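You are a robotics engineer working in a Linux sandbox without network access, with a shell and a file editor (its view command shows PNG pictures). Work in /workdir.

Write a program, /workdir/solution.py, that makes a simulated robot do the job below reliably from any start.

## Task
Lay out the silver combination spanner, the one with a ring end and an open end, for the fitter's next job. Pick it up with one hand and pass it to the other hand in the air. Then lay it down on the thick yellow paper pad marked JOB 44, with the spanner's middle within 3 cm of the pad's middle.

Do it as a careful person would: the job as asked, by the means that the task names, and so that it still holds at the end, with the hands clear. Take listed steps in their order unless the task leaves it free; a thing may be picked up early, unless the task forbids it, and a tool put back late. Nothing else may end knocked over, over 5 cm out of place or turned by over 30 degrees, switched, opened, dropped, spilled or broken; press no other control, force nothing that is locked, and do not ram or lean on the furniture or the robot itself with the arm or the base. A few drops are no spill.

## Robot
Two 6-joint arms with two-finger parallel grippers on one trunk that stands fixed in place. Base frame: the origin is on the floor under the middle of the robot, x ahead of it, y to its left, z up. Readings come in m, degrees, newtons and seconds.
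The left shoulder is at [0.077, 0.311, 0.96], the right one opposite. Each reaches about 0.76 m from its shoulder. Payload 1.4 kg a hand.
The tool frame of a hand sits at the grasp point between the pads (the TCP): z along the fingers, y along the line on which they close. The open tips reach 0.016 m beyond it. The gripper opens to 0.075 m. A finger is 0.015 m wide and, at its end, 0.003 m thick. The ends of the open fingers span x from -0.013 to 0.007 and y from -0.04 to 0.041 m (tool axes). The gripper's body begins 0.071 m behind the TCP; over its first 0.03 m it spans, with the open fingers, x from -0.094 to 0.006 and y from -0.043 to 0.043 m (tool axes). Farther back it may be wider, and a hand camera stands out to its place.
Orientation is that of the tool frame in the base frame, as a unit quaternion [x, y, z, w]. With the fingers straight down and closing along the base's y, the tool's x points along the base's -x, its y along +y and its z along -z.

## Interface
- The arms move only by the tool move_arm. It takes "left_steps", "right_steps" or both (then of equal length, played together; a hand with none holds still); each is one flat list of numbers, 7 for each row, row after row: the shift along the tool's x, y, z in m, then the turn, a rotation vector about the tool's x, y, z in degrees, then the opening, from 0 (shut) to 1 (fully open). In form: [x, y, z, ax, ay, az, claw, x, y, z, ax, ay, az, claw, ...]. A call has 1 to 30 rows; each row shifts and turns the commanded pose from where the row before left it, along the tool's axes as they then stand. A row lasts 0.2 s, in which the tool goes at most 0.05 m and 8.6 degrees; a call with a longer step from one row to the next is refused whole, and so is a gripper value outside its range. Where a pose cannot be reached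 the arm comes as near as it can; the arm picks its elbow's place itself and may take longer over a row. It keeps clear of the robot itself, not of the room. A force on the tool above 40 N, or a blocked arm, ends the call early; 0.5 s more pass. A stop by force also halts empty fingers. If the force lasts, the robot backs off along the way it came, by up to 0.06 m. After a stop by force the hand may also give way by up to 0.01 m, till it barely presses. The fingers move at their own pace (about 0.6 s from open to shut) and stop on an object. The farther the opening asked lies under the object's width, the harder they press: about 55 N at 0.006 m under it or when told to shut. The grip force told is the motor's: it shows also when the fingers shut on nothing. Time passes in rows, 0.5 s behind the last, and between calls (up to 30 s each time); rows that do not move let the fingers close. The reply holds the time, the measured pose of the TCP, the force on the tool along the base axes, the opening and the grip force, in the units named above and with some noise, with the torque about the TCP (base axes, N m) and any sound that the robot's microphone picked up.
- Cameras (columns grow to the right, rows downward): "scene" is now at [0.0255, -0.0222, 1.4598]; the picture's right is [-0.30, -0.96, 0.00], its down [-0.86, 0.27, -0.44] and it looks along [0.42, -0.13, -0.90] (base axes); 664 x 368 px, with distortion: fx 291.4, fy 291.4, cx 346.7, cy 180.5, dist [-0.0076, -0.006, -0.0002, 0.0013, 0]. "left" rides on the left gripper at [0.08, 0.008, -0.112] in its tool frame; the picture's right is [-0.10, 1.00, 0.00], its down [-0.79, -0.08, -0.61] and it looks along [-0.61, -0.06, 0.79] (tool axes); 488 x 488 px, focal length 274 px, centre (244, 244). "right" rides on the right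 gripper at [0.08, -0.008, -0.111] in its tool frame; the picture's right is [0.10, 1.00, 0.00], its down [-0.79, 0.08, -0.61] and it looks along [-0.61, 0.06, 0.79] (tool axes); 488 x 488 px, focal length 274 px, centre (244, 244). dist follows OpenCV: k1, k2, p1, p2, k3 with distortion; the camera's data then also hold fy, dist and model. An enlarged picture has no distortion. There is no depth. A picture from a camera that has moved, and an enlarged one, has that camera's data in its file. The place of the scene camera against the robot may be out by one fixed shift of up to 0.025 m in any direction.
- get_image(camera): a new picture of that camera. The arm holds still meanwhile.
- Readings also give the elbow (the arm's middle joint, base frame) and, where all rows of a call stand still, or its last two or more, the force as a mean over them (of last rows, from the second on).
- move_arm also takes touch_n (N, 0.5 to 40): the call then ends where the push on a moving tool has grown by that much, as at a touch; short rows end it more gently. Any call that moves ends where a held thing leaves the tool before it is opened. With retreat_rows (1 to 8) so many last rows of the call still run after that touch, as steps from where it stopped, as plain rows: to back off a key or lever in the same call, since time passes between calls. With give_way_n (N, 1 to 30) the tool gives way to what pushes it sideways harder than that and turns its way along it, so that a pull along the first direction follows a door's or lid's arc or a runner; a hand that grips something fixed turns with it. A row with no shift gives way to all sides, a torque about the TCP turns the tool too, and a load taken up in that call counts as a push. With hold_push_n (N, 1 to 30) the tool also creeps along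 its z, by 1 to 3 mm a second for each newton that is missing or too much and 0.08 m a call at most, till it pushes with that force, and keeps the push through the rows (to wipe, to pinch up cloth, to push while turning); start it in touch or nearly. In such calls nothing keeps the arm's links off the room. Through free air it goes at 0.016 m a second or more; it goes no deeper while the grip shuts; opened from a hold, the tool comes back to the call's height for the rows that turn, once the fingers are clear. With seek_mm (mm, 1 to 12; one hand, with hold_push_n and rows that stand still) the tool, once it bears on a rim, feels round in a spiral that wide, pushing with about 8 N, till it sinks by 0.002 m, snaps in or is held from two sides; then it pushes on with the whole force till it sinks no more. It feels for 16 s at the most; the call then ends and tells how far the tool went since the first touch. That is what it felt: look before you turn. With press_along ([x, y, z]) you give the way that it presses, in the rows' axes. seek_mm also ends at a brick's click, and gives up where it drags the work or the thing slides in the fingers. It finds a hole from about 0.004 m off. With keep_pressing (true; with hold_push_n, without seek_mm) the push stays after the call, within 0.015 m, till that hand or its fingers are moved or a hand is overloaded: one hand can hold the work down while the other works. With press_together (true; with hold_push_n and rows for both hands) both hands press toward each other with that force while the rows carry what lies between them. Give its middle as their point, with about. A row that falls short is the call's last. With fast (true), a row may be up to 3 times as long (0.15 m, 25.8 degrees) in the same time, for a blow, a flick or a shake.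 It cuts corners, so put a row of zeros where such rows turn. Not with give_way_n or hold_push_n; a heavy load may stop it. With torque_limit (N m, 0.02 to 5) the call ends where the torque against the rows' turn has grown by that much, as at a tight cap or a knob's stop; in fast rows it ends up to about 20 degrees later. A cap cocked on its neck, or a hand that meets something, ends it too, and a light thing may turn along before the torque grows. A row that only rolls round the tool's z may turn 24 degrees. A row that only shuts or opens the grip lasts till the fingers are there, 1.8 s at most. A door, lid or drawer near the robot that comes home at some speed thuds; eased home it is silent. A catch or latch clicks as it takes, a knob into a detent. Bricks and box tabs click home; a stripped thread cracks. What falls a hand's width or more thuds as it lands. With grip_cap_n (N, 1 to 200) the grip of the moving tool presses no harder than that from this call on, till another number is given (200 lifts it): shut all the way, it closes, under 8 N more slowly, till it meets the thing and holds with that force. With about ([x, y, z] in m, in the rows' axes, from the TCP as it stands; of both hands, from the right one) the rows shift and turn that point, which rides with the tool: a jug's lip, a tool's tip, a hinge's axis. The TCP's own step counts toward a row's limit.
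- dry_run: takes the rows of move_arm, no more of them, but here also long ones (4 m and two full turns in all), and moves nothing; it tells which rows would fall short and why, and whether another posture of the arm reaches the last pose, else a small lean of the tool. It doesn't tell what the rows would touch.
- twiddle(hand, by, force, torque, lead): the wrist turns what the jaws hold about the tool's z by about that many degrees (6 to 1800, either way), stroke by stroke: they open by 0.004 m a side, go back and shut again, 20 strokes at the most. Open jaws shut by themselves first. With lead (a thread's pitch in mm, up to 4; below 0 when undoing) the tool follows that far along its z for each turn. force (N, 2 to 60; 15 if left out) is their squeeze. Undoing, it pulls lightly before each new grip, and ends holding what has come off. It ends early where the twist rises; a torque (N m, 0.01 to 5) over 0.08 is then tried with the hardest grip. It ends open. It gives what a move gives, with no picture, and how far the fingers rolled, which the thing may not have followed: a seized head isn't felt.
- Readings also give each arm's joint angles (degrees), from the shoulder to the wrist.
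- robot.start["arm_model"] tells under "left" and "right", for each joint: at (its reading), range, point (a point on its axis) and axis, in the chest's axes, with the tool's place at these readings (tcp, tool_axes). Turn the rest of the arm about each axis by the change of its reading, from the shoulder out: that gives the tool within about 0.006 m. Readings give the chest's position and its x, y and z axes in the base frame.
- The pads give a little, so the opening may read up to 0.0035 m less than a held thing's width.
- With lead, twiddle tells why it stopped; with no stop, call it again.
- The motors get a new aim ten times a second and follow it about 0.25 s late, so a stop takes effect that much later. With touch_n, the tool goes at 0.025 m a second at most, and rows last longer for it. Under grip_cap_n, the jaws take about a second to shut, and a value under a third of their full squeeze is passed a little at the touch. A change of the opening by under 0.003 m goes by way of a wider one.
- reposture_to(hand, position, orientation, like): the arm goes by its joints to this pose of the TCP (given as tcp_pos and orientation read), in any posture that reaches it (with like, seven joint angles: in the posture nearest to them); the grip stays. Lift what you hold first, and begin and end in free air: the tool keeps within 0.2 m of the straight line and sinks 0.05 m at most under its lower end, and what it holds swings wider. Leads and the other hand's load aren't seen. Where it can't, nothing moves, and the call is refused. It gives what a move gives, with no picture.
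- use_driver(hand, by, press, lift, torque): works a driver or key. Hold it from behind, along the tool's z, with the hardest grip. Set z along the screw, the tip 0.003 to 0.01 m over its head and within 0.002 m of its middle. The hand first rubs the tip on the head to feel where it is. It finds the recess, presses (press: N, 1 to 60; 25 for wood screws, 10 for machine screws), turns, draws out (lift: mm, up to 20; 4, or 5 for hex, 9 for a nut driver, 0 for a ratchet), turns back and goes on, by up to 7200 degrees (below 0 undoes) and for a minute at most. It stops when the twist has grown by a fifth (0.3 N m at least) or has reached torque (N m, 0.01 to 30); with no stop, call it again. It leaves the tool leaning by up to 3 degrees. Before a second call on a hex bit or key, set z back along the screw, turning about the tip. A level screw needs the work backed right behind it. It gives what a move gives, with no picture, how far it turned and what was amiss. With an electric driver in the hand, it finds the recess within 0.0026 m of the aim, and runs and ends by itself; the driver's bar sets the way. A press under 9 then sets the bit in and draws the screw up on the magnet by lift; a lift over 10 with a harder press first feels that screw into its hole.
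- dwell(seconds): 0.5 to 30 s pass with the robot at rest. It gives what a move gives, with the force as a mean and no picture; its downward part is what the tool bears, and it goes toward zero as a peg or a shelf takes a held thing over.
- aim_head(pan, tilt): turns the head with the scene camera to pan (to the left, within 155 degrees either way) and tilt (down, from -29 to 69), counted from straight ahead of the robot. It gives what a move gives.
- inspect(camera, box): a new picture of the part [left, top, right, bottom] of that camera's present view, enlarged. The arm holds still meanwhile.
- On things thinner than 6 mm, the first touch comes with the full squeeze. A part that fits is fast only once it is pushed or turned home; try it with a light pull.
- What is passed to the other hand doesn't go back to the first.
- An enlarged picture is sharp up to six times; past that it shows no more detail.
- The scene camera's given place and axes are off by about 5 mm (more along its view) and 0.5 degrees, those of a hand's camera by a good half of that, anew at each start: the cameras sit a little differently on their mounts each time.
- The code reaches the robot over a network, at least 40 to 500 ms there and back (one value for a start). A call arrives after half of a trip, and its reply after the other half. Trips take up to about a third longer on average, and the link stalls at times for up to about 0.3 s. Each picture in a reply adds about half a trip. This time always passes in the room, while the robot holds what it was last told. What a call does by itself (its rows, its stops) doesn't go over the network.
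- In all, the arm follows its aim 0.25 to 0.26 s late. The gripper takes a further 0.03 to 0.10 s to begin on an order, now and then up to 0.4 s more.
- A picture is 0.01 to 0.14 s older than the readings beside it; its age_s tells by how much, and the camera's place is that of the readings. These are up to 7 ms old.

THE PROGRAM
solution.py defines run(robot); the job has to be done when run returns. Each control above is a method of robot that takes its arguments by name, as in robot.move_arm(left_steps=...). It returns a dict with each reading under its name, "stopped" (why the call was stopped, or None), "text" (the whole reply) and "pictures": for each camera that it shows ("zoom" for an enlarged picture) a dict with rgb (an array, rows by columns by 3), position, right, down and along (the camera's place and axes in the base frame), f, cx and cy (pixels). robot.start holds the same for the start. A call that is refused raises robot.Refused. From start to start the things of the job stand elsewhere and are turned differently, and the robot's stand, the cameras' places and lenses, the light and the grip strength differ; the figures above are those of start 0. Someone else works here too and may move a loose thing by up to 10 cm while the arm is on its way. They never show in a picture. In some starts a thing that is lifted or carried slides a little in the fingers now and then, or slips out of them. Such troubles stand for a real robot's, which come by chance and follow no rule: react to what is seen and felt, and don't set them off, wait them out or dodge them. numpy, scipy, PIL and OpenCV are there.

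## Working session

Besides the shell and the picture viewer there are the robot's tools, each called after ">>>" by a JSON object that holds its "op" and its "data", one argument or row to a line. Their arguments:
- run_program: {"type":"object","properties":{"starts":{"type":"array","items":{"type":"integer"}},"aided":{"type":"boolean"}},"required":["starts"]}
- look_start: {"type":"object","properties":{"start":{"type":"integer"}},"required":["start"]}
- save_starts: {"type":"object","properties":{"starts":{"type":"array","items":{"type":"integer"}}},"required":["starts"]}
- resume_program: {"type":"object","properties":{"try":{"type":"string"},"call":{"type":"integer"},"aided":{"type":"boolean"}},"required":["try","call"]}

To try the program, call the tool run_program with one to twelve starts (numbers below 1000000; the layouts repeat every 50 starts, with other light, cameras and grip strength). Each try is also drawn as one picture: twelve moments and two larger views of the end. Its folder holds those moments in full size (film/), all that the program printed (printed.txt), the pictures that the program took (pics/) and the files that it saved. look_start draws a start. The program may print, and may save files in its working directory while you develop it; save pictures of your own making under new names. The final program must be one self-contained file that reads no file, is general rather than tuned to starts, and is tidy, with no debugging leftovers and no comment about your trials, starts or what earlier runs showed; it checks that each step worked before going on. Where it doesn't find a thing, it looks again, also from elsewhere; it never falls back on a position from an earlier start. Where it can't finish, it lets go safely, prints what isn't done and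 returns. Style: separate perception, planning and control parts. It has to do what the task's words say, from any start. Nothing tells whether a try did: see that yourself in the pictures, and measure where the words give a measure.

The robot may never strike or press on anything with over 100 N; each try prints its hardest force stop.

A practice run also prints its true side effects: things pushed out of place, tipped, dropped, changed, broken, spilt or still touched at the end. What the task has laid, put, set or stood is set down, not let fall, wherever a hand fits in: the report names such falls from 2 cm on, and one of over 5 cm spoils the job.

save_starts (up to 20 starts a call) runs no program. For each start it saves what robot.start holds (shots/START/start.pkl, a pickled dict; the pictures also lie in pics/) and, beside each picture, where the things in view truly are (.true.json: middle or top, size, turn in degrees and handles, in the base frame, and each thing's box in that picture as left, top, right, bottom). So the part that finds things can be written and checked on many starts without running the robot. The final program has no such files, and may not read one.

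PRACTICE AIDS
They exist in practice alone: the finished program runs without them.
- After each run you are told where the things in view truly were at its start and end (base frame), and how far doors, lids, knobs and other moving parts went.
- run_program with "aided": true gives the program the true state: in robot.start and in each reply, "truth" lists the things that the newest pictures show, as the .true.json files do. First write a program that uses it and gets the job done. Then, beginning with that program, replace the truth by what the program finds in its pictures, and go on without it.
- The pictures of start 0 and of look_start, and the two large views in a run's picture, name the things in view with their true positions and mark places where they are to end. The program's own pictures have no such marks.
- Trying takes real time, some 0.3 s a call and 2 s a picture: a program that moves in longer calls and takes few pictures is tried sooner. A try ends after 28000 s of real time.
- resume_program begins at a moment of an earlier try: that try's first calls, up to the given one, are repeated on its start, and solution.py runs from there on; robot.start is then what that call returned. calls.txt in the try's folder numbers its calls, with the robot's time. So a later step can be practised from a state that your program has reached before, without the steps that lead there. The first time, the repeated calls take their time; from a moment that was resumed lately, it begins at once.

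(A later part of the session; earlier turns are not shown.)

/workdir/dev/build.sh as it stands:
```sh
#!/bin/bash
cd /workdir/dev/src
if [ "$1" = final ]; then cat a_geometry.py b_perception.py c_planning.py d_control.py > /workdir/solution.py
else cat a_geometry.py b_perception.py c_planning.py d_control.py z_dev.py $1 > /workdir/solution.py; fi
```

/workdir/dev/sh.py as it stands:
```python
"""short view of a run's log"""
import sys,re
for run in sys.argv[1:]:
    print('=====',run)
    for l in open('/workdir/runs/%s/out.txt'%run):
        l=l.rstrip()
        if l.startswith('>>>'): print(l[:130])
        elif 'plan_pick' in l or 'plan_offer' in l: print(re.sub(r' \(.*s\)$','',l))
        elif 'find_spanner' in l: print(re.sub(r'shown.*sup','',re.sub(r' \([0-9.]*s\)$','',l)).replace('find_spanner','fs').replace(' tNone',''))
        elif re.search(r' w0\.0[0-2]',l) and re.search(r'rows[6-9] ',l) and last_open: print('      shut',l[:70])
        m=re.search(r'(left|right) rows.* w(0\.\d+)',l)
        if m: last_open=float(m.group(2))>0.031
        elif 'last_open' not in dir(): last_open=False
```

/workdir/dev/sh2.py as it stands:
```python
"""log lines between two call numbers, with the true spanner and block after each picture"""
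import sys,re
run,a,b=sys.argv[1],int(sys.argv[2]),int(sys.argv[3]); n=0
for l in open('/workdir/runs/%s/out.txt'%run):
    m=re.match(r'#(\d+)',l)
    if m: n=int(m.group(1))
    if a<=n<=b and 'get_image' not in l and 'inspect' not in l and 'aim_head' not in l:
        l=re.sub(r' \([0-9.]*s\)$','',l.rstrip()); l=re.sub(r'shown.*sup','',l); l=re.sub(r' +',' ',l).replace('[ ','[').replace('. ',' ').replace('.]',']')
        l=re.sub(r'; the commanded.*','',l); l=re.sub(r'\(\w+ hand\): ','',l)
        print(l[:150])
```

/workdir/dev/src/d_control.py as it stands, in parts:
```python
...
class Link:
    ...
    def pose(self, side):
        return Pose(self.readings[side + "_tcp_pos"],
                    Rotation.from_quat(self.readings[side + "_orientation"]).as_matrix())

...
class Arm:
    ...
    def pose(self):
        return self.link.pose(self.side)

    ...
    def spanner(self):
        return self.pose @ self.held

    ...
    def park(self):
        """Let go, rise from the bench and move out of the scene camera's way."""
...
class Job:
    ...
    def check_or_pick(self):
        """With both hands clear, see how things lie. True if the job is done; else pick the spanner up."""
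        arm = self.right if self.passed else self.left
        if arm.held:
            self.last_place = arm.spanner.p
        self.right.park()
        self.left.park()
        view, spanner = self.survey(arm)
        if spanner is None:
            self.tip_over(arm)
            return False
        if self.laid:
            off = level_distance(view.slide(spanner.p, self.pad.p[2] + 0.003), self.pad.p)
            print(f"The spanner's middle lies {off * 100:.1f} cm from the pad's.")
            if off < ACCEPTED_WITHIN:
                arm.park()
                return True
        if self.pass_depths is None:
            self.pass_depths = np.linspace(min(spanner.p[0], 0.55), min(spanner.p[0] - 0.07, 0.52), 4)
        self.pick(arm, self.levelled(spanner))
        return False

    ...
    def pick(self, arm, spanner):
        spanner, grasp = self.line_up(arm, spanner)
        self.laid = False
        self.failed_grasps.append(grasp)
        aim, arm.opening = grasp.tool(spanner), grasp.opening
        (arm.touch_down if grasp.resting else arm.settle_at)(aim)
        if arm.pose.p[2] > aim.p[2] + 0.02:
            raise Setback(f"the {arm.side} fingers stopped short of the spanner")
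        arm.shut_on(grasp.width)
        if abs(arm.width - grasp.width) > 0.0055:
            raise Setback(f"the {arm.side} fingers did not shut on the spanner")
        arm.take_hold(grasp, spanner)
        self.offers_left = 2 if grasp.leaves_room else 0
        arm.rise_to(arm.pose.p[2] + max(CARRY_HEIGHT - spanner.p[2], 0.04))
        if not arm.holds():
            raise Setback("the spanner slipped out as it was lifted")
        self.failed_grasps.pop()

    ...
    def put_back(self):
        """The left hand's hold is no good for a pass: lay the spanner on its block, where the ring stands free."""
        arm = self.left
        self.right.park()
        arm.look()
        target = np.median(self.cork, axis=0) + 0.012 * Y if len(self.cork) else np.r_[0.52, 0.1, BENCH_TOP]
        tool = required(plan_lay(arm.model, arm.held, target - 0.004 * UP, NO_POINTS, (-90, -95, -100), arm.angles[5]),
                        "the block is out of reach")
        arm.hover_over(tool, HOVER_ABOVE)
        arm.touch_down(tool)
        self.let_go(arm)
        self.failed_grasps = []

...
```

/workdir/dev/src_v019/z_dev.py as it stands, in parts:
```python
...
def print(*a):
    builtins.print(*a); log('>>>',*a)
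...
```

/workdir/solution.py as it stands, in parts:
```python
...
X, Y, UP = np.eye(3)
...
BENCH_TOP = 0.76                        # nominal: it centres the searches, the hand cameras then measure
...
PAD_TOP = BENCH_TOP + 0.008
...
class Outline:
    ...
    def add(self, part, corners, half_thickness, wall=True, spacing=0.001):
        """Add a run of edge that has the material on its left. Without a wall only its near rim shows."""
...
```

```bash
cd /workdir; cat dev/src/z_dev.py dev/src/x_drop.py; python3 dev/sh.py 021_start51 | cut -c1-220
```

```text
# ---- development recorder
import pickle, builtins, traceback, time as _time
np.set_printoptions(precision=3,suppress=True,linewidth=200)
_out=open('out.txt','w')
def log(*a): builtins.print(*a,file=_out,flush=True)
def print(*a):
    builtins.print(*a); log('>>>',*a)
_S={'truth':{}, 'n':0,'t':0}
def _T(name):
    t=_S['truth'].get(name)
    return '' if not t else ' | true %s y%.0f t%s'%(np.array(t['centre']),t.get('yaw',0),t.get('tilt'))
def _P(p): return 'None' if p is None else '%s y%.1f t%.1f up%.2f'%(p.p,bearing(p.R[:,0]),tilt_of(p),p.R[2,2])
def _F(d): return ' '.join('%s%.2f'%(k[0],v) for k,v in d.items())
class Recorder:
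    def __init__(s,robot):
        s._r=robot; s.start=robot.start; s.Refused=robot.Refused; s.calls=[('start',{},robot.start)]
    def __getattr__(s,name):
        def f(**k):
            r=getattr(s._r,name)(**k); s.calls.append((name,k,r)); n=len(s.calls)-1
            if r.get('truth'):
                tr=r['truth']; tr=tr['things'] if isinstance(tr,dict) else tr
                _S['truth']={t['name']:t for t in tr}
            if name=='move_arm':
                side='left' if 'left_steps' in k else 'right'
                log('#%d t%.1f %s rows%d'%(n,r['time'],side,len(k[side+'_steps'])//7),np.array(r[side+'_tcp_pos']),'w%.4f'%r[side+'_grip_width'],'F',np.round(r[side+'_wrist_force']),np.round(r[side+'_joint angles']),r['stopped'] or '',r.get('sound') or '')
            else: log('#%d'%n,name,k)
            return r
        return f
def _wrap(name,fmt):
    fn=globals()[name]
    def w(*a,**k):
        t0=_time.process_time(); r=fn(*a,**k); log('   ',name,fmt(r,a),'(%.1fs)'%(_time.process_time()-t0)); return r
    globals()[name]=w
_sig=lambda r: 'None' if r is None else _P(r.pose)+' whole%d shown %s sup %s'%(r.whole,_F(r.shown),_F(r.support))
_G=lambda g,a: 'None' if g is None else 'place %.3f f%d p%d r%.1f sk%d rest%d'%(g.place,g.facing,g.pitch,g.roll,g.skew,g.resting)
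_wrap('find_spanner',lambda r,a:_sig(r)+_T('spanner'))
_wrap('track_spanner',lambda r,a:_P(r)+_T('spanner'))
_wrap('find_pad',lambda r,a:_sig(r)+_T('job card pad'))
_wrap('find_cork',lambda r,a:'%d %s'%(len(r),np.median(r,axis=0) if len(r) else '')+_T('sanding block'))
_wrap('plan_pick',_G); _wrap('plan_take',_G)
_wrap('plan_offer',lambda r,a:'None' if r is None else _P(r@a[2]))
_wrap('plan_lay',lambda r,a:'None' if r is None else _P(r@a[1])+' tcp %s'%r.p)
_run=run
def run(robot):
    rec=Recorder(robot)
    try: _run(rec)
    except Exception: builtins.print(traceback.format_exc()[-1200:]); log(traceback.format_exc())
    finally: pickle.dump(rec.calls,open('calls.pkl','wb'))

_TAB=[([0.2736, 0.4455, 0.9817, 0.3297, -0.2175, 0.9778], '', 'e0.9'), ([0.3156, 0.1107, 0.9467, 0.2839, -0.1758, 1.0015], '', '0.95'), ([0.351, 0.4935, 0.9476, 0.3482, -0.1901, 0.9471], 'offer', '1'), ([0.3113, 0.1203, 0.9974, 0.3085, -0.1245, 0.9767], '0.03,-0.07,10', 'e0.4'), ([0.255, 0.4722, 0.9955, 0.3111, -0.1183, 0.947], '-0.07,-0.03,0', ''), ([0.3683, 0.4606, 0.9463, 0.359, -0.2474, 0.9465], '0,-0.05,-10', '0.6')]
_D={}
_init=Job.__init__
def _i(s,robot):
    _init(s,robot); k=np.r_[robot.start['left_tcp_pos'],robot.start['right_tcp_pos']]
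    _,_D['l'],_D['r']=min(_TAB,key=lambda t:np.linalg.norm(k-t[0])); print('scenario',_D)
Job.__init__=_i
def _drop(arm):
    held=arm.held; arm.open_by(0.03); arm.held=held; arm.opening=0; arm.link.readings[arm.side+'_grip_width']=0.0
    raise Setback('rehearsed drop')
_po=Job.pass_over
def _p(s):
    l=_D['l']; _D['l']=''
    if l=='offer': s.offer(); _drop(s.left)
    elif l=='back': s.offers_left=0; return
    elif l:
        dx,dy,dyaw=map(float,l.split(','))
        sp=s.left.pose@s.left.held; sp=Pose([sp.p[0]+dx,sp.p[1]+dy,0.835],turn(UP,bearing(sp.R[:,0])+dyaw))
        best=cheapest(((abs(r)/10,Pose(sp.p,sp.R@turn(X,r))@s.left.held.inverse()) for r in range(-40,41,4)),s.left.model.strain)
        s.left.swing_to(best,0.015); _drop(s.left)
    _po(s)
Job.pass_over=_p
_lp=Job.lay_on_pad
def _l(s):
    r=_D['r']; _D['r']=''
    if r:
        if r[0]=='e': r=r[1:]; _D['e']=1
        goal=plan_rise(s.right.model,s.laying_pose(),HOVER_ABOVE); c=s.right.command
        s.right.swing_to(c.stepped(c.step_to(goal)*float(r)),0.015); _drop(s.right)
    _lp(s)
Job.lay_on_pad=_l
_sv=Job.survey
def _s(s,arm):
    v,sp=_sv(s,arm)
    if _D.pop('e',0):
        globals()['find_standing_spanner']=lambda view,place: sp.shifted(0.01*UP)
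        return None,None
    return v,sp
Job.survey=_s
===== 021_start51
>>> scenario {'l': 'offer', 'r': '1'}
    fs [0.573 0.087 0.806] y-89.4 t-2.2 up1.00 whole1  h0.79 r0.92 s0.77 | true [0.58  0.1   0.792] y-90 t2
    plan_pick place -0.077 f1 p26 r0.0 sk0 rest0
    fs [0.578 0.099 0.795] y-91.5 t-0.4 up1.00 whole1  h0.85 r0.86 s1.00 | true [0.58  0.1   0.792] y-90 t2
    plan_pick place -0.077 f1 p26 r2.5 sk0 rest0
      shut #13 t37.4 left rows7 [0.578 0.18  0.795] w0.0181 F [-3.  0.  1.] [ 1. 
    plan_offer [ 0.519 -0.06   0.84 ] y-90.0 t-0.0 up1.00
>>> Setback: rehearsed drop.
    fs [ 0.526 -0.067  0.777] y-100.4 t-5.8 up0.99 whole1  h0.67 r0.90 s0.72 | true [ 0.534 -0.054  0.764] y-103 t1
    plan_pick place 0.000 f1 p20 r5.0 sk0 rest1
    fs [ 0.531 -0.055  0.767] y-103.7 t-1.3 up1.00 whole1  h0.90 r0.80 s1.00 | true [ 0.534 -0.054  0.764] y-103 t1
    plan_pick place 0.000 f1 p26 r5.0 sk0 rest1
      shut #31 t84.6 left rows7 [ 0.545 -0.053  0.785] w0.0002 F [-1.  1.  4.] [ 
>>> Setback: the left fingers did not shut on the spanner.
    fs [ 0.546 -0.074  0.776] y-103.2 t-6.7 up0.99 whole1  h0.70 r0.90 s0.71 | true [ 0.554 -0.061  0.764] y-106 t1
    plan_pick place -0.030 f1 p20 r7.5 sk8 rest1
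    fs [ 0.552 -0.062  0.765] y-106.9 t-2.5 up1.00 whole1  h0.90 r0.80 s1.00 | true [ 0.554 -0.061  0.764] y-106 t1
    plan_pick place -0.020 f1 p20 r10.0 sk8 rest1
      shut #44 t129.6 left rows7 [ 0.567 -0.042  0.781] w0.0120 F [-3.  2.  3.] [
    fs [0.592 0.093 0.806] y-88.2 t-1.7 up1.00 whole1  h0.79 r0.93 s0.78 | true [0.598 0.106 0.792] y-89 t0
    plan_pick place -0.077 f1 p26 r2.5 sk0 rest0
    fs [0.596 0.105 0.795] y-90.1 t-0.4 up1.00 whole1  h0.87 r0.87 s1.00 | true [0.598 0.106 0.792] y-89 t0
    plan_pick place -0.077 f1 p26 r5.0 sk0 rest0
      shut #65 t181.6 left rows7 [0.596 0.186 0.796] w0.0182 F [-8. -1.  1.] [ 0.
    plan_offer [ 0.519 -0.06   0.84 ] y-90.0 t-0.0 up1.00
    fs [ 0.525 -0.058  0.819] y-90.6 t-4.3 up1.00 whole0  h0.55 r0.85 s0.99 | true [ 0.516 -0.058  0.823] y-89 t3
    fs [ 0.526 -0.061  0.82 ] y-90.7 t-3.8 up1.00 whole0  h0.53 r0.84 s1.00 | true [ 0.516 -0.058  0.823] y-89 t3
    fs [ 0.526 -0.061  0.818] y-90.6 t-3.8 up1.00 whole1  h0.64 r0.69 s1.00 | true [ 0.516 -0.058  0.823] y-89 t3
      shut #79 t212.0 right rows8 [ 0.522 -0.069  0.821] w0.0149 F [-6. -2.  2.] 
>>> Setback: rehearsed drop.
    fs [ 0.616 -0.228  0.793] y-104.0 t-4.4 up1.00 whole1  h0.74 r0.82 s0.86 | true [ 0.633 -0.217  0.77 ] y-107 t0
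    plan_pick place -0.077 f-1 p26 r5.0 sk0 rest1
    fs [ 0.646 -0.228  0.769] y-108.6 t-3.2 up1.00 whole1  h0.72 r0.86 s0.99 | true [ 0.633 -0.217  0.77 ] y-107 t0
    plan_pick place 0.020 f-1 p26 r2.5 sk0 rest1
      shut #97 t261.2 right rows7 [ 0.647 -0.246  0.791] w0.0138 F [-13.   1.   3
    fs [ 0.644 -0.237  0.781] y-114.9 t4.5 up0.99 whole1  h0.60 r0.77 s0.95 | true [ 0.649 -0.223  0.77 ] y-110 t0
>>> The spanner's middle lies 1.0 cm from the pad's.
>>> Done: the spanner was passed from the left hand to the right and lies on the pad.
```

```bash
cd /workdir; python3 - <<'E'
p='dev/src/d_control.py'; s=open(p).read()
old="""        if arm.pose.p[2] > aim.p[2] + 0.02:
"""
new="""        if arm.pose.p[2] > aim.p[2] + 0.02 + abs(aim.R[2, 1]) * grasp.opening / 2:
"""
assert old in s; open(p,'w').write(s.replace(old,new))
E
dev/build.sh; python3 -c "import ast;ast.parse(open('solution.py').read())"; tail -3 solution.py
```

```text
    try: _run(rec)
    except Exception: builtins.print(traceback.format_exc()[-1200:]); log(traceback.format_exc())
    finally: pickle.dump(rec.calls,open('calls.pkl','wb'))
```

>>> {"op": "run_program", "data": {
  "starts": [100,101,104,110,111,118,119,125,126,128,129,102]
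}}

```text
start 100: the program ran to its end; ended at 97 s after 41 calls; force stops 0; side effects: none; picture: runs/022_start100/film.png
truly, at the start (base frame, m): spanner middle [0.63, 0.1, 0.792], turned -90.0 degrees; job card pad middle [0.518, -0.143, 0.764], turned 175.0 degrees; sanding block middle [0.63, 0.1, 0.775], turned -90.0 degrees; nut driver middle [0.6, 0.283, 0.775], turned -90.0 degrees
truly, at the end (base frame, m): spanner middle [0.523, -0.139, 0.77], turned -101.0 degrees; job card pad middle [0.522, -0.138, 0.764], turned 175.0 degrees; sponge middle [0.55, 0.72, 0.776]; nut driver middle [0.597, 0.283, 0.775], turned -93.0 degrees
truly, parts that move: gauge slider slides from 0 (shut) to 98 (open) mm: 0 at the start, 0 to 0 on the way, 0 at the end; parts scale tare button slides from 0 (shut) to 2 (open) mm: -0 at the start, -0 to -0 on the way, -0 at the end
The spanner's middle lies 0.3 cm from the pad's.
Done: the spanner was passed from the left hand to the right and lies on the pad.

start 101: the program ran to its end; ended at 102 s after 39 calls; force stops 0; side effects: none; picture: runs/022_start101/film.png
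truly, at the start (base frame, m): spanner middle [0.58, 0.1, 0.792], turned -90.0 degrees; job card pad middle [0.64, -0.232, 0.764], turned -108.0 degrees; sanding block middle [0.58, 0.1, 0.775], turned -90.0 degrees; nut driver middle [0.55, 0.283, 0.775], turned -90.0 degrees
truly, at the end (base frame, m): spanner middle [0.642, -0.228, 0.771], turned -109.0 degrees; job card pad middle [0.639, -0.229, 0.764], turned -107.0 degrees; sponge middle [0.5, 0.72, 0.776]; nut driver middle [0.55, 0.283, 0.775], turned -90.0 degrees
truly, parts that move: gauge slider slides from 0 (shut) to 98 (open) mm: 0 at the start, 0 to 0 on the way, 0 at the end; bend key slides from 0 (shut) to 5 (open) mm: -0 at the start, -0 to -0 on the way, -0 at the end; parts scale tare button slides from 0 (shut) to 2 (open) mm: -0 at the start, -0 to -0 on the way, -0 at the end
The spanner's middle lies 0.1 cm from the pad's.
Done: the spanner was passed from the left hand to the right and lies on the pad.

start 104: the program ran to its end; ended at 108 s after 38 calls; force stops 0; side effects: none; picture: runs/022_start104/film.png
truly, at the start (base frame, m): spanner middle [0.58, 0.1, 0.792], turned -90.0 degrees; job card pad middle [0.671, -0.022, 0.764], turned 90.0 degrees; sanding block middle [0.58, 0.1, 0.775], turned -90.0 degrees; nut driver middle [0.55, 0.445, 0.775], turned -90.0 degrees
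truly, at the end (base frame, m): spanner middle [0.68, -0.009, 0.77], turned -100.0 degrees; job card pad middle [0.667, -0.021, 0.764], turned 91.0 degrees; nut driver middle [0.55, 0.445, 0.775], turned -90.0 degrees; sponge middle [0.5, 0.72, 0.776]
truly, parts that move: gauge slider slides from 0 (shut) to 98 (open) mm: 0 at the start, 0 to 0 on the way, 0 at the end; other half of the number four blank turns from 0 (shut) to 90 (open) degrees: -0 at the start, -0 to -0 on the way, -0 at the end; other half of the number five blank turns from 0 (shut) to 90 (open) degrees: -0 at the start, -0 to -0 on the way, -0 at the end
The spanner's middle lies 1.6 cm from the pad's.
Done: the spanner was passed from the left hand to the right and lies on the pad.

start 110: the program ran to its end; ended at 107 s after 43 calls; force stops 0; side effects: none; picture: runs/022_start110/film.png
truly, at the start (base frame, m): spanner middle [0.63, 0.1, 0.792], turned -90.0 degrees; job card pad middle [0.683, -0.104, 0.764], turned -4.0 degrees; sanding block middle [0.63, 0.1, 0.775], turned -90.0 degrees
truly, at the end (base frame, m): spanner middle [0.686, -0.101, 0.77], turned -99.0 degrees; job card pad middle [0.683, -0.099, 0.764], turned -4.0 degrees; nut driver middle [0.6, 0.45, 0.775], turned -90.0 degrees; sponge middle [0.55, 0.72, 0.776]
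truly, parts that move: gauge slider slides from 0 (shut) to 98 (open) mm: 0 at the start, 0 to 0 on the way, 0 at the end
The spanner's middle lies 0.2 cm from the pad's.
Done: the spanner was passed from the left hand to the right and lies on the pad.

start 111: the program ran to its end; ended at 101 s after 39 calls; force stops 0; side effects: none; picture: runs/022_start111/film.png
truly, at the start (base frame, m): spanner middle [0.58, 0.1, 0.792], turned -90.0 degrees; job card pad middle [0.478, -0.17, 0.764], turned 14.0 degrees; sanding block middle [0.58, 0.1, 0.775], turned -90.0 degrees; nut driver middle [0.517, 0.38, 0.775], turned -90.0 degrees
truly, at the end (base frame, m): spanner middle [0.484, -0.166, 0.77], turned -99.0 degrees; job card pad middle [0.478, -0.164, 0.764], turned 13.0 degrees; nut driver middle [0.517, 0.38, 0.775], turned -90.0 degrees; sponge middle [0.5, 0.72, 0.776]
truly, parts that move: gauge slider slides from 0 (shut) to 98 (open) mm: 0 at the start, 0 to 0 on the way, 0 at the end
The spanner's middle lies 0.5 cm from the pad's.
Done: the spanner was passed from the left hand to the right and lies on the pad.

start 118: the program ran to its end; ended at 107 s after 41 calls; force stops 0; side effects: none; picture: runs/022_start118/film.png
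truly, at the start (base frame, m): spanner middle [0.58, 0.05, 0.792], turned -90.0 degrees; job card pad middle [0.669, -0.084, 0.764], turned 161.0 degrees; sanding block middle [0.58, 0.05, 0.775], turned -90.0 degrees; nut driver middle [0.622, 0.33, 0.775], turned -90.0 degrees
truly, at the end (base frame, m): spanner middle [0.671, -0.081, 0.77], turned -97.0 degrees; job card pad middle [0.669, -0.078, 0.764], turned 162.0 degrees; sponge middle [0.5, 0.67, 0.776]; nut driver middle [0.622, 0.33, 0.775], turned -90.0 degrees
truly, parts that move: gauge slider slides from 0 (shut) to 98 (open) mm: 0 at the start, 0 to 0 on the way, 0 at the end; other half of the number five blank turns from 0 (shut) to 90 (open) degrees: -0 at the start, -0 to -0 on the way, -0 at the end; other half of the number four blank turns from 0 (shut) to 90 (open) degrees: -0 at the start, -0 to -0 on the way, -0 at the end
The spanner's middle lies 0.4 cm from the pad's.
Done: the spanner was passed from the left hand to the right and lies on the pad.

start 119: the program ran to its end; ended at 183 s after 65 calls; force stops 0; side effects: none; picture: runs/022_start119/film.png
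truly, at the start (base frame, m): spanner middle [0.63, 0.1, 0.792], turned -90.0 degrees; job card pad middle [0.696, -0.196, 0.764], turned -90.0 degrees; sanding block middle [0.63, 0.1, 0.775], turned -90.0 degrees; nut driver middle [0.6, 0.412, 0.775], turned -90.0 degrees
truly, at the end (base frame, m): spanner middle [0.696, -0.192, 0.771], turned -112.0 degrees; job card pad middle [0.687, -0.195, 0.764], turned -91.0 degrees; nut driver middle [0.6, 0.412, 0.775], turned -90.0 degrees; sponge middle [0.55, 0.72, 0.776]
truly, parts that move: gauge slider slides from 0 (shut) to 98 (open) mm: 0 at the start, 0 to 0 on the way, 0 at the end; parts scale tare button slides from 0 (shut) to 2 (open) mm: -0 at the start, -0 to -0 on the way, -0 at the end
Setback: the left arm's move ended early: stopped in row 1 (right hand): the held thing left the tool; the commanded pose is now the measured one.
Setback: the spanner is not under the hand.
The spanner's middle lies 0.8 cm from the pad's.
Done: the spanner was passed from the left hand to the right and lies on the pad.

start 125: the program ran to its end; ended at 105 s after 42 calls; force stops 0; side effects: none; picture: runs/022_start125/film.png
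truly, at the start (base frame, m): spanner middle [0.63, 0.1, 0.792], turned -90.0 degrees; job card pad middle [0.676, -0.187, 0.764], turned -172.0 degrees; sanding block middle [0.63, 0.1, 0.775], turned -90.0 degrees
truly, at the end (base frame, m): spanner middle [0.679, -0.182, 0.77], turned -106.0 degrees; job card pad middle [0.677, -0.181, 0.764], turned -172.0 degrees; sponge middle [0.55, 0.72, 0.776]
truly, parts that move: gauge slider slides from 0 (shut) to 98 (open) mm: 0 at the start, 0 to 0 on the way, 0 at the end; parts scale tare button slides from 0 (shut) to 2 (open) mm: -0 at the start, -0 to -0 on the way, -0 at the end
The spanner's middle lies 0.3 cm from the pad's.
Done: the spanner was passed from the left hand to the right and lies on the pad.

start 126: the program ran to its end; ended at 111 s after 39 calls; force stops 0; side effects: none; picture: runs/022_start126/film.png
truly, at the start (base frame, m): spanner middle [0.58, 0.15, 0.792], turned -90.0 degrees; job card pad middle [0.648, -0.086, 0.764], turned 41.0 degrees; sanding block middle [0.58, 0.15, 0.775], turned -90.0 degrees; nut driver middle [0.661, 0.43, 0.775], turned -90.0 degrees
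truly, at the end (base frame, m): spanner middle [0.647, -0.085, 0.772], turned -100.0 degrees; job card pad middle [0.65, -0.081, 0.764], turned 40.0 degrees; sponge middle [0.5, 0.77, 0.776]; nut driver middle [0.661, 0.43, 0.775], turned -90.0 degrees
truly, parts that move: gauge slider slides from 0 (shut) to 98 (open) mm: 0 at the start, 0 to 0 on the way, 0 at the end; other half of the number five blank turns from 0 (shut) to 90 (open) degrees: -0 at the start, -0 to -0 on the way, -0 at the end
The spanner's middle lies 0.6 cm from the pad's.
Done: the spanner was passed from the left hand to the right and lies on the pad.

start 128: the program ran to its end; ended at 112 s after 41 calls; force stops 0; side effects: none; picture: runs/022_start128/film.png
truly, at the start (base frame, m): spanner middle [0.63, 0.15, 0.792], turned -90.0 degrees; job card pad middle [0.656, -0.051, 0.764], turned -23.0 degrees; sanding block middle [0.63, 0.15, 0.775], turned -90.0 degrees
truly, at the end (base frame, m): spanner middle [0.651, -0.045, 0.77], turned -94.0 degrees; job card pad middle [0.65, -0.047, 0.764], turned -20.0 degrees
truly, parts that move: gauge slider slides from 0 (shut) to 98 (open) mm: 0 at the start, 0 to 0 on the way, 0 at the end
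The spanner's middle lies 0.2 cm from the pad's.
Done: the spanner was passed from the left hand to the right and lies on the pad.

start 129: the program ran to its end; ended at 113 s after 39 calls; force stops 0; side effects: none; picture: runs/022_start129/film.png
truly, at the start (base frame, m): spanner middle [0.58, 0.05, 0.792], turned -90.0 degrees; job card pad middle [0.548, -0.292, 0.764], turned 33.0 degrees; nut driver middle [0.474, 0.33, 0.775], turned -90.0 degrees; sponge middle [0.5, 0.67, 0.776]; sanding block middle [0.58, 0.05, 0.775], turned -90.0 degrees
truly, at the end (base frame, m): spanner middle [0.558, -0.287, 0.771], turned -122.0 degrees; job card pad middle [0.555, -0.289, 0.764], turned 34.0 degrees; nut driver middle [0.474, 0.33, 0.775], turned -90.0 degrees; sponge middle [0.5, 0.67, 0.776]
truly, parts that move: gauge slider slides from 0 (shut) to 98 (open) mm: 0 at the start, 0 to 0 on the way, 0 at the end
The spanner's middle lies 0.2 cm from the pad's.
Done: the spanner was passed from the left hand to the right and lies on the pad.

start 102: the program ran to its end; ended at 100 s after 38 calls; force stops 0; side effects: none; picture: runs/022_start102/film.png
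truly, at the start (base frame, m): spanner middle [0.53, 0.1, 0.792], turned -90.0 degrees; job card pad middle [0.416, -0.132, 0.764], turned -100.0 degrees; nut driver middle [0.473, 0.38, 0.775], turned -90.0 degrees; sponge middle [0.45, 0.72, 0.776]; sanding block middle [0.53, 0.1, 0.775], turned -90.0 degrees; wire brush middle [0.595, 0.8, 0.78], turned -88.0 degrees; splayed bracket middle [0.718, 0.53, 0.779], turned -95.0 degrees; channel bracket middle [0.72, 0.4, 0.775], turned -85.0 degrees
truly, at the end (base frame, m): spanner middle [0.418, -0.127, 0.771], turned -100.0 degrees; job card pad middle [0.415, -0.126, 0.764], turned -100.0 degrees; nut driver middle [0.473, 0.38, 0.775], turned -90.0 degrees; sponge middle [0.45, 0.72, 0.776]
truly, parts that move: gauge slider slides from 0 (shut) to 98 (open) mm: 0 at the start, 0 to 0 on the way, 0 at the end
The spanner's middle lies 0.3 cm from the pad's.
Done: the spanner was passed from the left hand to the right and lies on the pad.
```

```bash
cd /workdir; python3 dev/sh2.py 022_start119 14 66 | cut -c1-200
```

```text
#14 t39.1 left rows7 [0.631 0.175 0.798] w0.0195 F [-8 -1 0] [1 72 0 42 51 64 90]
#15 t41.2 left rows6 [0.625 0.175 0.826] w0.0195 F [6 -0 -3] [1 71 0 37 59 64 90]
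#16 t42.6 left rows3 [0.623 0.176 0.842] w0.0195 F [-2 0 -2] [1 69 0 38 59 64 90]
 plan_take place 0.010 f-1 p26 r0.0 sk0 rest0
 plan_offer [0.55 -0.06 0.84] y-90.0 t0.0 up1.00
#17 t46.1 left rows13 [0.546 0.021 0.828] w0.0195 F [-0 1 -2] [19 65 0 48 60 66 111]
#18 t50.6 right rows18 [0.483 -0.111 0.911] w0.0749 F [-5 -0 -0] [10 38 0 78 60 64 101]
#19 t52.6 right rows6 [0.549 -0.083 0.898] w0.0749 F [-8 -1 0] [12 58 0 46 72 64 103]
 find_spanner [0.545 -0.047 0.817] y-88.1 t-2.4 up1.00 whole1 h0.65 r0.64 s0.93
 plan_take place 0.020 f-1 p26 r0.0 sk0 rest0
#21 t56.6 right rows4 [0.547 -0.071 0.866] w0.0408 F [-0 -0 1] [13 58 0 52 63 64 103]
#22 t58.1 right rows3 [0.548 -0.071 0.847] w0.0408 F [-1 -1 1] [13 59 0 55 60 64 103]
#23 t59.9 right rows5 [0.546 -0.071 0.824] w0.0408 F [-0 -1 2] [13 61 0 57 56 64 103]
#24 t62.6 right rows8 [0.548 -0.072 0.818] w0.0159 F [-4 0 0] [13 61 0 57 56 65 104]
#25 t64.1 left rows2 [0.549 0.019 0.835] w0.0393 F [6 -2 -0] [19 64 0 47 60 66 111]
#26 t65.9 left rows5 [0.54 0.061 0.859] w0.0393 F [7 -2 0] [15 56 0 57 60 65 106]
#27 t66.9 left rows19 [0.54 0.064 0.861] w0.0748 F [-7 2 -1] [15 56 0 58 60 65 106] stopped in row 1 the held thing left the tool
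>>> Setback: the left arm's move ended early: stopped in row 1 the held thing left the tool
#28 t68.3 right rows2 [0.544 -0.073 0.818] w0.0150 F [-0 0 -1] [13 61 0 57 56 65 103]
#29 t70.2 right rows5 [0.541 -0.073 0.855] w0.0150 F [3 -0 -2] [13 59 0 52 64 65 103]
#30 t74.6 right rows18 [0.274 -0.45 0.98 ] w0.0747 F [4 -2 2] [-30 5 0 99 75 90 -30]
#31 t79.3 left rows19 [0.274 0.468 0.977] w0.0748 F [4 1 2] [-33 8 0 97 76 90 -33]
 find_pad [0.699 -0.196 0.777] y-89.8 t0.4 up1.00 whole1 f1.00 l1.00 r0.99 t1.00
 find_spanner [0.551 -0.041 0.769] y-106.3 t-4.9 up1.00 whole1 h0.69 r0.91 s0.72
 find_cork 473 [0.638 0.1 0.79 ]
 plan_pick place 0.000 f-1 p20 r0.0 sk16 rest1
#34 t97.3 right rows19 [0.55 -0.052 0.868] w0.0747 F [-12 -4 -0] [17 61 0 44 68 71 108]
 find_spanner [0.545 -0.037 0.766] y-107.0 t-5.2 up1.00 whole1 h0.81 r0.97 s0.99
 find_cork 116 [0.625 0.067 0.79 ]
 find_pad None
 plan_pick place 0.000 f-1 p20 r0.0 sk16 rest1
#36 t102.2 right rows6 [0.549 -0.041 0.811] w0.0347 F [0 -0 2] [18 63 0 54 55 71 110]
 track_spanner None
>>> Setback: the spanner is not under the hand.
#38 t105.2 right rows7 [0.543 -0.043 0.854] w0.0347 F [-1 -1 -1] [18 61 0 47 66 71 110]
#39 t109.9 right rows19 [0.272 -0.449 0.979] w0.0749 F [4 -2 1] [-30 5 0 99 75 90 -30]
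 find_pad [0.699 -0.196 0.777] y-89.8 t0.4 up1.00 whole1 f1.00 l1.00 r0.99 t1.00
 find_spanner [0.567 -0.138 0.776] y-102.9 t-4.4 up-1.00 whole1 h0.61 r0.90 s0.84
 find_cork 473 [0.638 0.1 0.79 ]
 plan_pick place 0.000 f-1 p26 r0.0 sk0 rest1
#42 t129.7 right rows19 [0.56 -0.164 0.871] w0.0749 F [-7 -1 -0] [3 49 0 68 55 66 108]
 find_spanner [0.564 -0.133 0.762] y-105.0 t-2.8 up1.00 whole1 h0.78 r0.88 s0.99
 find_cork 0 
 find_pad [0.696 -0.187 0.767] y-87.9 t0.3 up1.00 whole1 f1.00 l1.00 r1.00 t1.00
 plan_pick place 0.020 f-1 p20 r0.0 sk0 rest1
#44 t134.8 right rows6 [0.56 -0.155 0.806] w0.0349 F [2 -0 2] [6 54 0 73 45 71 112]
 track_spanner [0.565 -0.132 0.762] y-105.2 t-0.0 up1.00
#46 t136.8 right rows2 [0.56 -0.155 0.804] w0.0349 F [-2 -1 1] [6 54 0 73 45 71 112]
#47 t138.3 right rows3 [0.559 -0.153 0.79 ] w0.0349 F [-0 -0 1] [6 55 0 73 44 72 113]
#48 t140.0 right rows4 [0.561 -0.153 0.775] w0.0350 F [-3 -1 6] [6 57 0 73 42 72 113]
#49 t142.6 right rows7 [0.562 -0.152 0.775] w0.0132 F [-4 -1 5] [6 57 0 73 41 71 113]
#50 t145.2 right rows9 [0.551 -0.154 0.84 ] w0.0132 F [-1 -1 -3] [6 51 0 69 55 72 113]
#51 t146.7 right rows3 [0.552 -0.155 0.851] w0.0132 F [-6 0 -4] [6 50 0 67 57 72 113]
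 plan_lay [0.69 -0.185 0.768] y-110.0 t0.0 up0.96 tcp [0.68 -0.203 0.781]
#52 t150.0 right rows11 [0.674 -0.2 0.83 ] w0.0132 F [-8 0 0] [2 70 0 38 51 77 111]
 track_spanner [0.684 -0.184 0.817] y-110.0 t0.3 up0.97
 find_pad [0.697 -0.193 0.765] y-88.3 t0.5 up1.00 whole1 f1.00 l1.00 r0.00 t1.00
 plan_lay [0.692 -0.191 0.766] y-110.0 t-0.0 up0.96 tcp [0.682 -0.208 0.779]
#54 t153.8 right rows3 [0.679 -0.207 0.813] w0.0132 F [-3 0 0] [1 72 0 38 49 77 111]
#55 t155.2 right rows3 [0.68 -0.209 0.797] w0.0132 F [-7 1 -1] [1 74 0 36 48 76 110]
#56 t156.8 right rows4 [0.684 -0.209 0.786] w0.0132 F [2 0 1] [1 76 0 36 46 76 110]
#57 t158.1 right rows2 [0.686 -0.208 0.786] w0.0132 F [1 1 2] [1 76 0 37 45 76 110]
#58 t159.3 right rows2 [0.688 -0.208 0.785] w0.0132 F [2 -1 3] [1 76 0 37 44 76 110]
#59 t160.6 right rows2 [0.691 -0.208 0.785] w0.0132 F [-7 -0 4] [1 76 0 37 43 76 110]
 track_spanner [0.702 -0.192 0.773] y-108.7 t-0.8 up0.95
 find_pad [0.697 -0.193 0.764] y-88.3 t0.5 up1.00 whole1 f1.00 l1.00 r0.00 t1.00
#61 t163.5 right rows2 [0.695 -0.207 0.787] w0.0252 F [0 -1 4] [1 76 0 37 42 76 110]
#62 t166.4 right rows10 [0.667 -0.209 0.854] w0.0253 F [8 1 -2] [1 65 0 42 52 76 110]
#63 t171.2 right rows20 [0.272 -0.449 0.978] w0.0747 F [4 -2 2] [-30 5 0 100 75 90 -30]
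 find_pad [0.693 -0.195 0.773] y-91.9 t0.8 up1.00 whole1 f1.00 l0.91 r0.69 t0.94
 find_spanner [0.683 -0.187 0.795] y-120.0 t7.1 up0.99 whole1 h0.66 r0.77 s0.95
 find_cork 473 [0.638 0.1 0.79 ]
>>> The spanner's middle lies 0.8 cm from the pad's.
>>> Done: the spanner was passed from the left hand to the right and lies on the pad.
```

View /workdir/runs/022_start119/film.png

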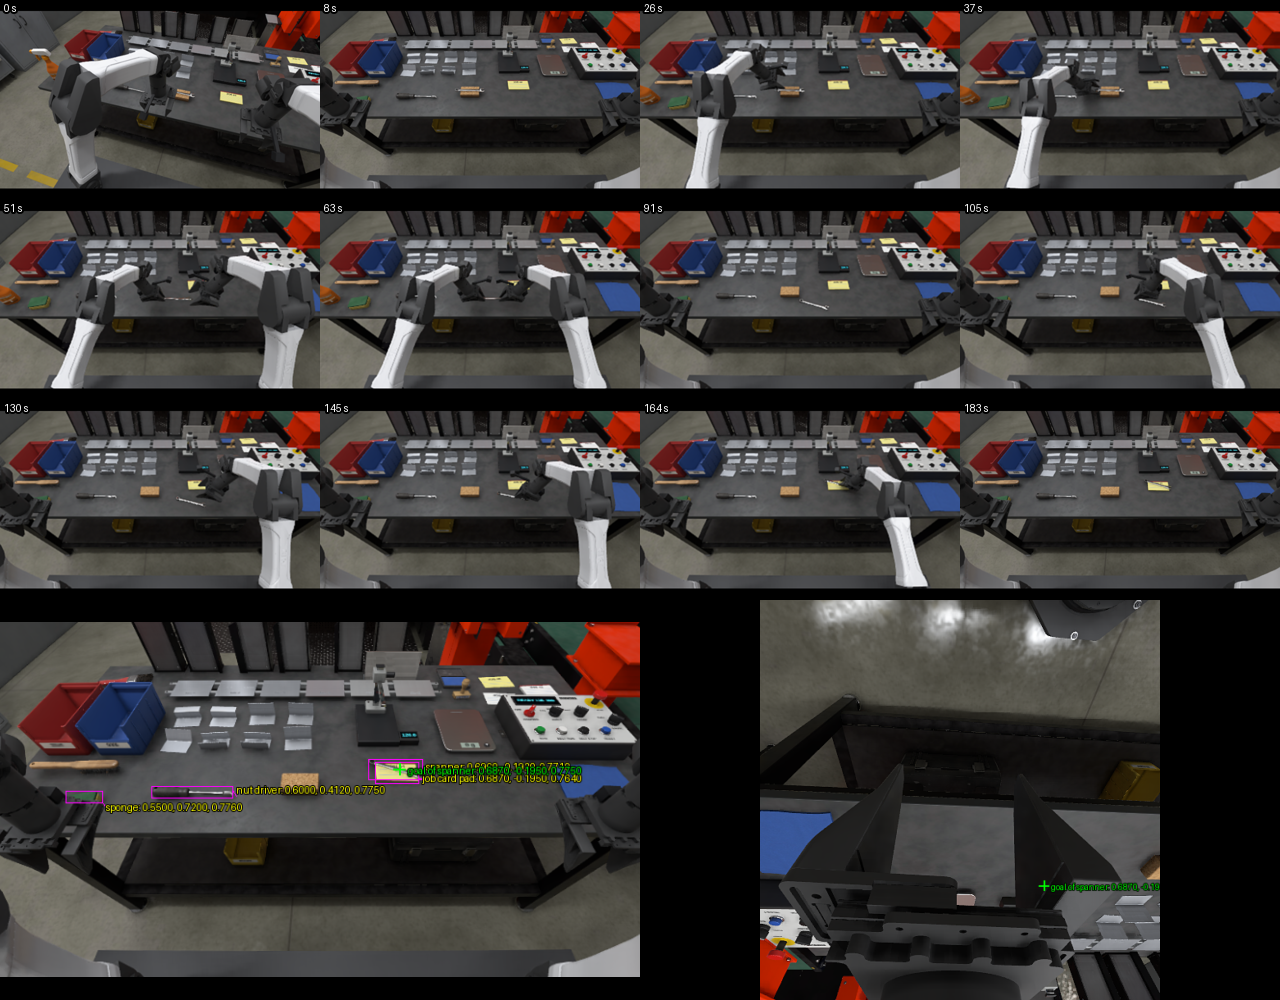

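```bash
cd /workdir; cat > dev/t21.py <<'E'
import pickle,glob,os,numpy as np,re
for d in sorted(glob.glob('runs/0[12]*')):
    if int(d[5:8])<12 or not os.path.exists(d+'/calls.pkl'): continue
    calls=pickle.load(open(d+'/calls.pkl','rb'))
    mv=[(i,c) for i,c in enumerate(calls) if c[0]=='move_arm']
    out=[]
    for k,(i,c) in enumerate(mv):
        r=c[2]
        if r['left_grip_force']>8 and r['right_grip_force']>8 and r['left_grip_width']>0.004 and r['right_grip_width']>0.004:
            out.append('take t%.0f w'%r['time']+' '.join('%.1f'%(1000*m[1][2]['right_grip_width']) for m in mv[k:k+5])+' F%.0f'%r['right_grip_force'])
        if r['stopped'] and 'held' in r['stopped']: out.append('LOST(%s) t%.0f'%(re.search(r'\((\w+) hand',r['stopped']).group(1) if re.search(r'\((\w+) hand',r['stopped']) else '',r['time']))
    print(d[5:],' | '.join(out))
    del calls
E
python3 dev/t21.py
```

```text
012_start10 take t61 w13.1 13.1 13.1 13.1 13.1 F57
012_start11 take t57 w14.3 14.2 14.2 14.2 14.2 F50
012_start12 take t62 w13.3 13.3 13.3 13.3 13.3 F57
012_start13 take t57 w14.3 14.3 14.3 14.3 14.3 F53
012_start4 take t66 w13.3 13.3 13.3 13.3 13.3 F58
012_start7 take t57 w13.0 13.0 13.0 13.0 13.0 F54
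012_start8 take t56 w15.1 15.1 15.1 15.1 15.1 F54
012_start9 take t55 w24.4 40.1 40.1 40.1 40.1 F54 | take t65 w14.3 14.3 14.3 14.2 14.2 F49
013_start14 take t61 w14.7 14.7 14.7 14.6 14.6 F45
013_start15 take t55 w15.2 15.2 15.2 15.2 15.2 F48
013_start16 take t54 w14.6 14.5 14.5 14.4 14.4 F54
013_start17 take t51 w13.0 13.0 13.0 13.0 12.9 F58
013_start18 take t60 w13.5 13.5 13.5 13.5 13.1 F58
013_start19 take t49 w13.8 13.8 13.8 13.8 13.8 F56
013_start20 take t49 w12.9 12.9 12.9 12.9 12.9 F53
013_start21 take t56 w13.3 13.3 13.3 13.3 13.3 F57
014_start22 take t56 w14.0 14.0 14.0 14.0 14.0 F56
014_start23 take t54 w14.0 14.0 14.0 14.0 14.0 F53
014_start24 take t54 w14.9 14.9 14.9 14.8 14.8 F56
014_start25 take t52 w13.4 13.4 13.4 13.4 13.4 F58
014_start26 LOST(left) t33 | LOST(left) t67
014_start27 take t64 w13.0 13.0 13.0 13.0 13.0 F49
014_start28 take t66 w13.0 13.0 13.0 13.0 13.0 F54
014_start29 LOST(left) t36
015_start26 take t47 w14.3 14.3 14.3 14.2 13.9 F54
015_start29 take t55 w12.8 12.8 12.8 12.7 12.8 F58
016_start1 take t93 w13.7 13.7 13.7 13.7 13.7 F51 | LOST(right) t210 | LOST(right) t540
016_start2 take t94 w12.7 12.7 12.7 12.7 12.7 F45
016_start3 take t121 w14.0 14.0 14.0 14.0 14.0 F45
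016_start4 take t149 w12.5 12.5 12.5 12.5 12.5 F52
016_start5 take t105 w13.6 13.6 13.6 13.6 13.6 F53
016_start7 take t99 w13.4 13.4 13.4 13.4 13.4 F54
017_start1 take t111 w13.2 13.2 13.2 13.2 F54
017_start10 take t116 w13.1 13.1 13.1 13.1 F57
017_start18 LOST(left) t138 | LOST(left) t188 | take t307 w25.8 41.0 41.0 41.0 41.0 F53 | take t319 w15.7 15.7 15.7 15.7 F58
017_start19 LOST(left) t101 | take t196 w13.1 13.1 13.1 13.1 F57
017_start28 take t112 w13.1 13.1 13.1 13.1 F54
017_start4 take t71 w13.4 13.4 13.4 13.3 13.3 F58
018_start1 LOST(left) t36 | take t88 w13.6 13.6 13.6 13.6 13.6 F54 | LOST(right) t138
018_start10 take t63 w13.4 13.4 13.4 13.4 13.4 F57
018_start18 take t56 w16.5 16.5 16.4 16.4 15.0 F54 | LOST(right) t111
018_start19 LOST(left) t100 | take t152 w15.5 15.5 15.5 15.5 15.5 F57 | LOST(right) t200
018_start28 take t57 w13.7 13.7 13.7 13.7 13.7 F54
018_start4 take t59 w12.6 12.6 12.6 12.6 12.6 F58
019_start10 take t73 w13.1 13.1 13.1 13.1 13.1 F57
019_start11 take t64 w13.0 13.0 13.0 13.0 13.0 F51 | LOST(right) t126
019_start19 take t57 w14.3 14.3 14.3 14.1 13.9 F54 | LOST(right) t121
019_start25 take t63 w14.3 14.3 14.3 14.3 14.3 F54
019_start26 take t58 w14.7 14.7 14.7 14.7 14.7 F53
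019_start27 take t73 w12.7 12.7 12.7 12.7 12.7 F49
019_start28 take t68 w13.7 13.7 13.7 13.7 13.7 F51
019_start4 take t71 w12.9 12.9 12.9 12.9 12.9 F52
020_start19 
021_start51 take t212 w14.9 15.1 15.1 15.1 15.1 F53
021_start61 take t113 w15.7 15.7 15.7 15.7 15.7 F51
021_start68 take t66 w13.2 13.2 13.2 13.2 13.1 F58
021_start69 take t59 w14.9 14.8 14.8 14.8 14.6 F52 | LOST(right) t120
021_start76 take t115 w14.9 14.8 14.8 14.8 14.8 F59
021_start79 take t205 w12.9 12.9 12.9 12.9 12.8 F60
022_start100 take t58 w13.7 13.7 13.7 13.7 13.7 F55
022_start101 take t60 w12.6 12.6 12.6 12.6 12.6 F48
022_start102 take t59 w14.2 14.2 14.2 14.2 14.2 F50
022_start104 take t63 w13.3 13.2 13.2 13.2 13.3 F58
022_start110 take t63 w12.9 12.9 12.9 12.9 12.9 F57
022_start111 take t59 w13.8 13.7 13.7 13.7 13.5 F51
022_start118 take t63 w16.1 16.1 16.0 16.0 16.0 F56
022_start119 take t63 w15.9 15.8 15.8 0.0 15.0 F57 | LOST(right) t67
022_start125 take t64 w13.6 13.6 13.6 13.6 13.6 F58
022_start126 take t66 w15.7 15.6 15.6 15.6 15.6 F59
022_start128 take t68 w12.9 12.9 12.9 12.9 12.9 F49
022_start129 take t65 w13.5 13.5 13.5 13.5 12.8 F59
```

```bash
cd /workdir; python3 - <<'E'
p='dev/src/d_control.py'; s=open(p).read()
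old="""        if arm.held:
            self.last_place = arm.spanner.p
        self.right.park()
"""
new="""        if arm.held:                        # it left the fingers unbidden, which is no fall if it was all but down
            self.last_place = arm.spanner.p
            self.laid = self.passed and self.last_place[2] < PAD_TOP + 0.02
        self.right.park()
"""
assert old in s; s=s.replace(old,new)
old="""        target = np.median(self.cork, axis=0) + 0.012 * Y if len(self.cork) else np.r_[0.52, 0.1, BENCH_TOP]
"""
new="""        target = np.median(self.cork, axis=0) + 0.012 * Y if len(self.cork) else self.last_place - 0.004 * UP
"""
assert old in s; s=s.replace(old,new)
open(p,'w').write(s)
E
dev/build.sh final; awk 'length>120' solution.py; wc -l solution.py; python3 -m pyflakes solution.py 2>&1 | head; python3 - <<'E'
import ast,re,collections
s=open('/workdir/solution.py').read(); t=ast.parse(s)
names=set()
for n in ast.walk(t):
    if isinstance(n,(ast.FunctionDef,ast.ClassDef)): names.add(n.name)
    elif isinstance(n,ast.Name) and isinstance(n.ctx,ast.Store): names.add(n.id)
    elif isinstance(n,ast.Attribute) and isinstance(n.ctx,ast.Store): names.add(n.attr)
    elif isinstance(n,ast.arg): names.add(n.arg)
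print([n for n in names if len(re.findall(r'\b%s\b'%n,s))<2])
E
grep -n "#" solution.py | grep -v "# ===" | cut -c1-170
```

```text
1278 solution.py
python3.13: No module named pyflakes
['__matmul__']
15:# Geometry
76:# Perception
79:BENCH_TOP = 0.76                        # nominal: it centres the searches, the hand cameras then measure
80:BLOCK_TOP = BENCH_TOP + 0.03            # the cork block, and about the other low things on the bench
84:RING_AT, HEAD_AT = -0.077, 0.0718       # centres of the spanner's two ends, from its middle
85:FLAT, ON_EDGE = 0, 90                   # the spanner's roll about its length when at rest
434:# Planning
437:FINGER_CORNER = np.array([-0.003, 0.0, 0.016])      # the fingers' lowest point when the hand leans, in tool axes
449:    JOINTS = [0, 1, 3, 4, 5, 6]                     # the readings' third joint is rigid
528:        self.leaves_room = place == RING_AT and facing > 0 and pitch >= 20      # for the other hand to take over
790:# Control
794:WORK_AREA = (np.array([0.58, -0.04, BENCH_TOP + 0.02]), (0.25, 0.40))       # its middle, and half its extent
795:AIMED_WITHIN, ACCEPTED_WITHIN = 0.021, 0.027                                # spanner's middle from the pad's
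851:        self.facing = 1 if side == "left" else -1       # its camera toward the other arm, over a crosswise spanner
1004:    ROUNDS, PATIENCE = 40, 6                # rounds in all, and how often the same setback may come
1037:        if arm.held:                        # it left the fingers unbidden, which is no fall if it was all but down
1168:        peering = 52 - giver.grasp.pitch                # a pitch at which the camera sees past the giver's camera
```

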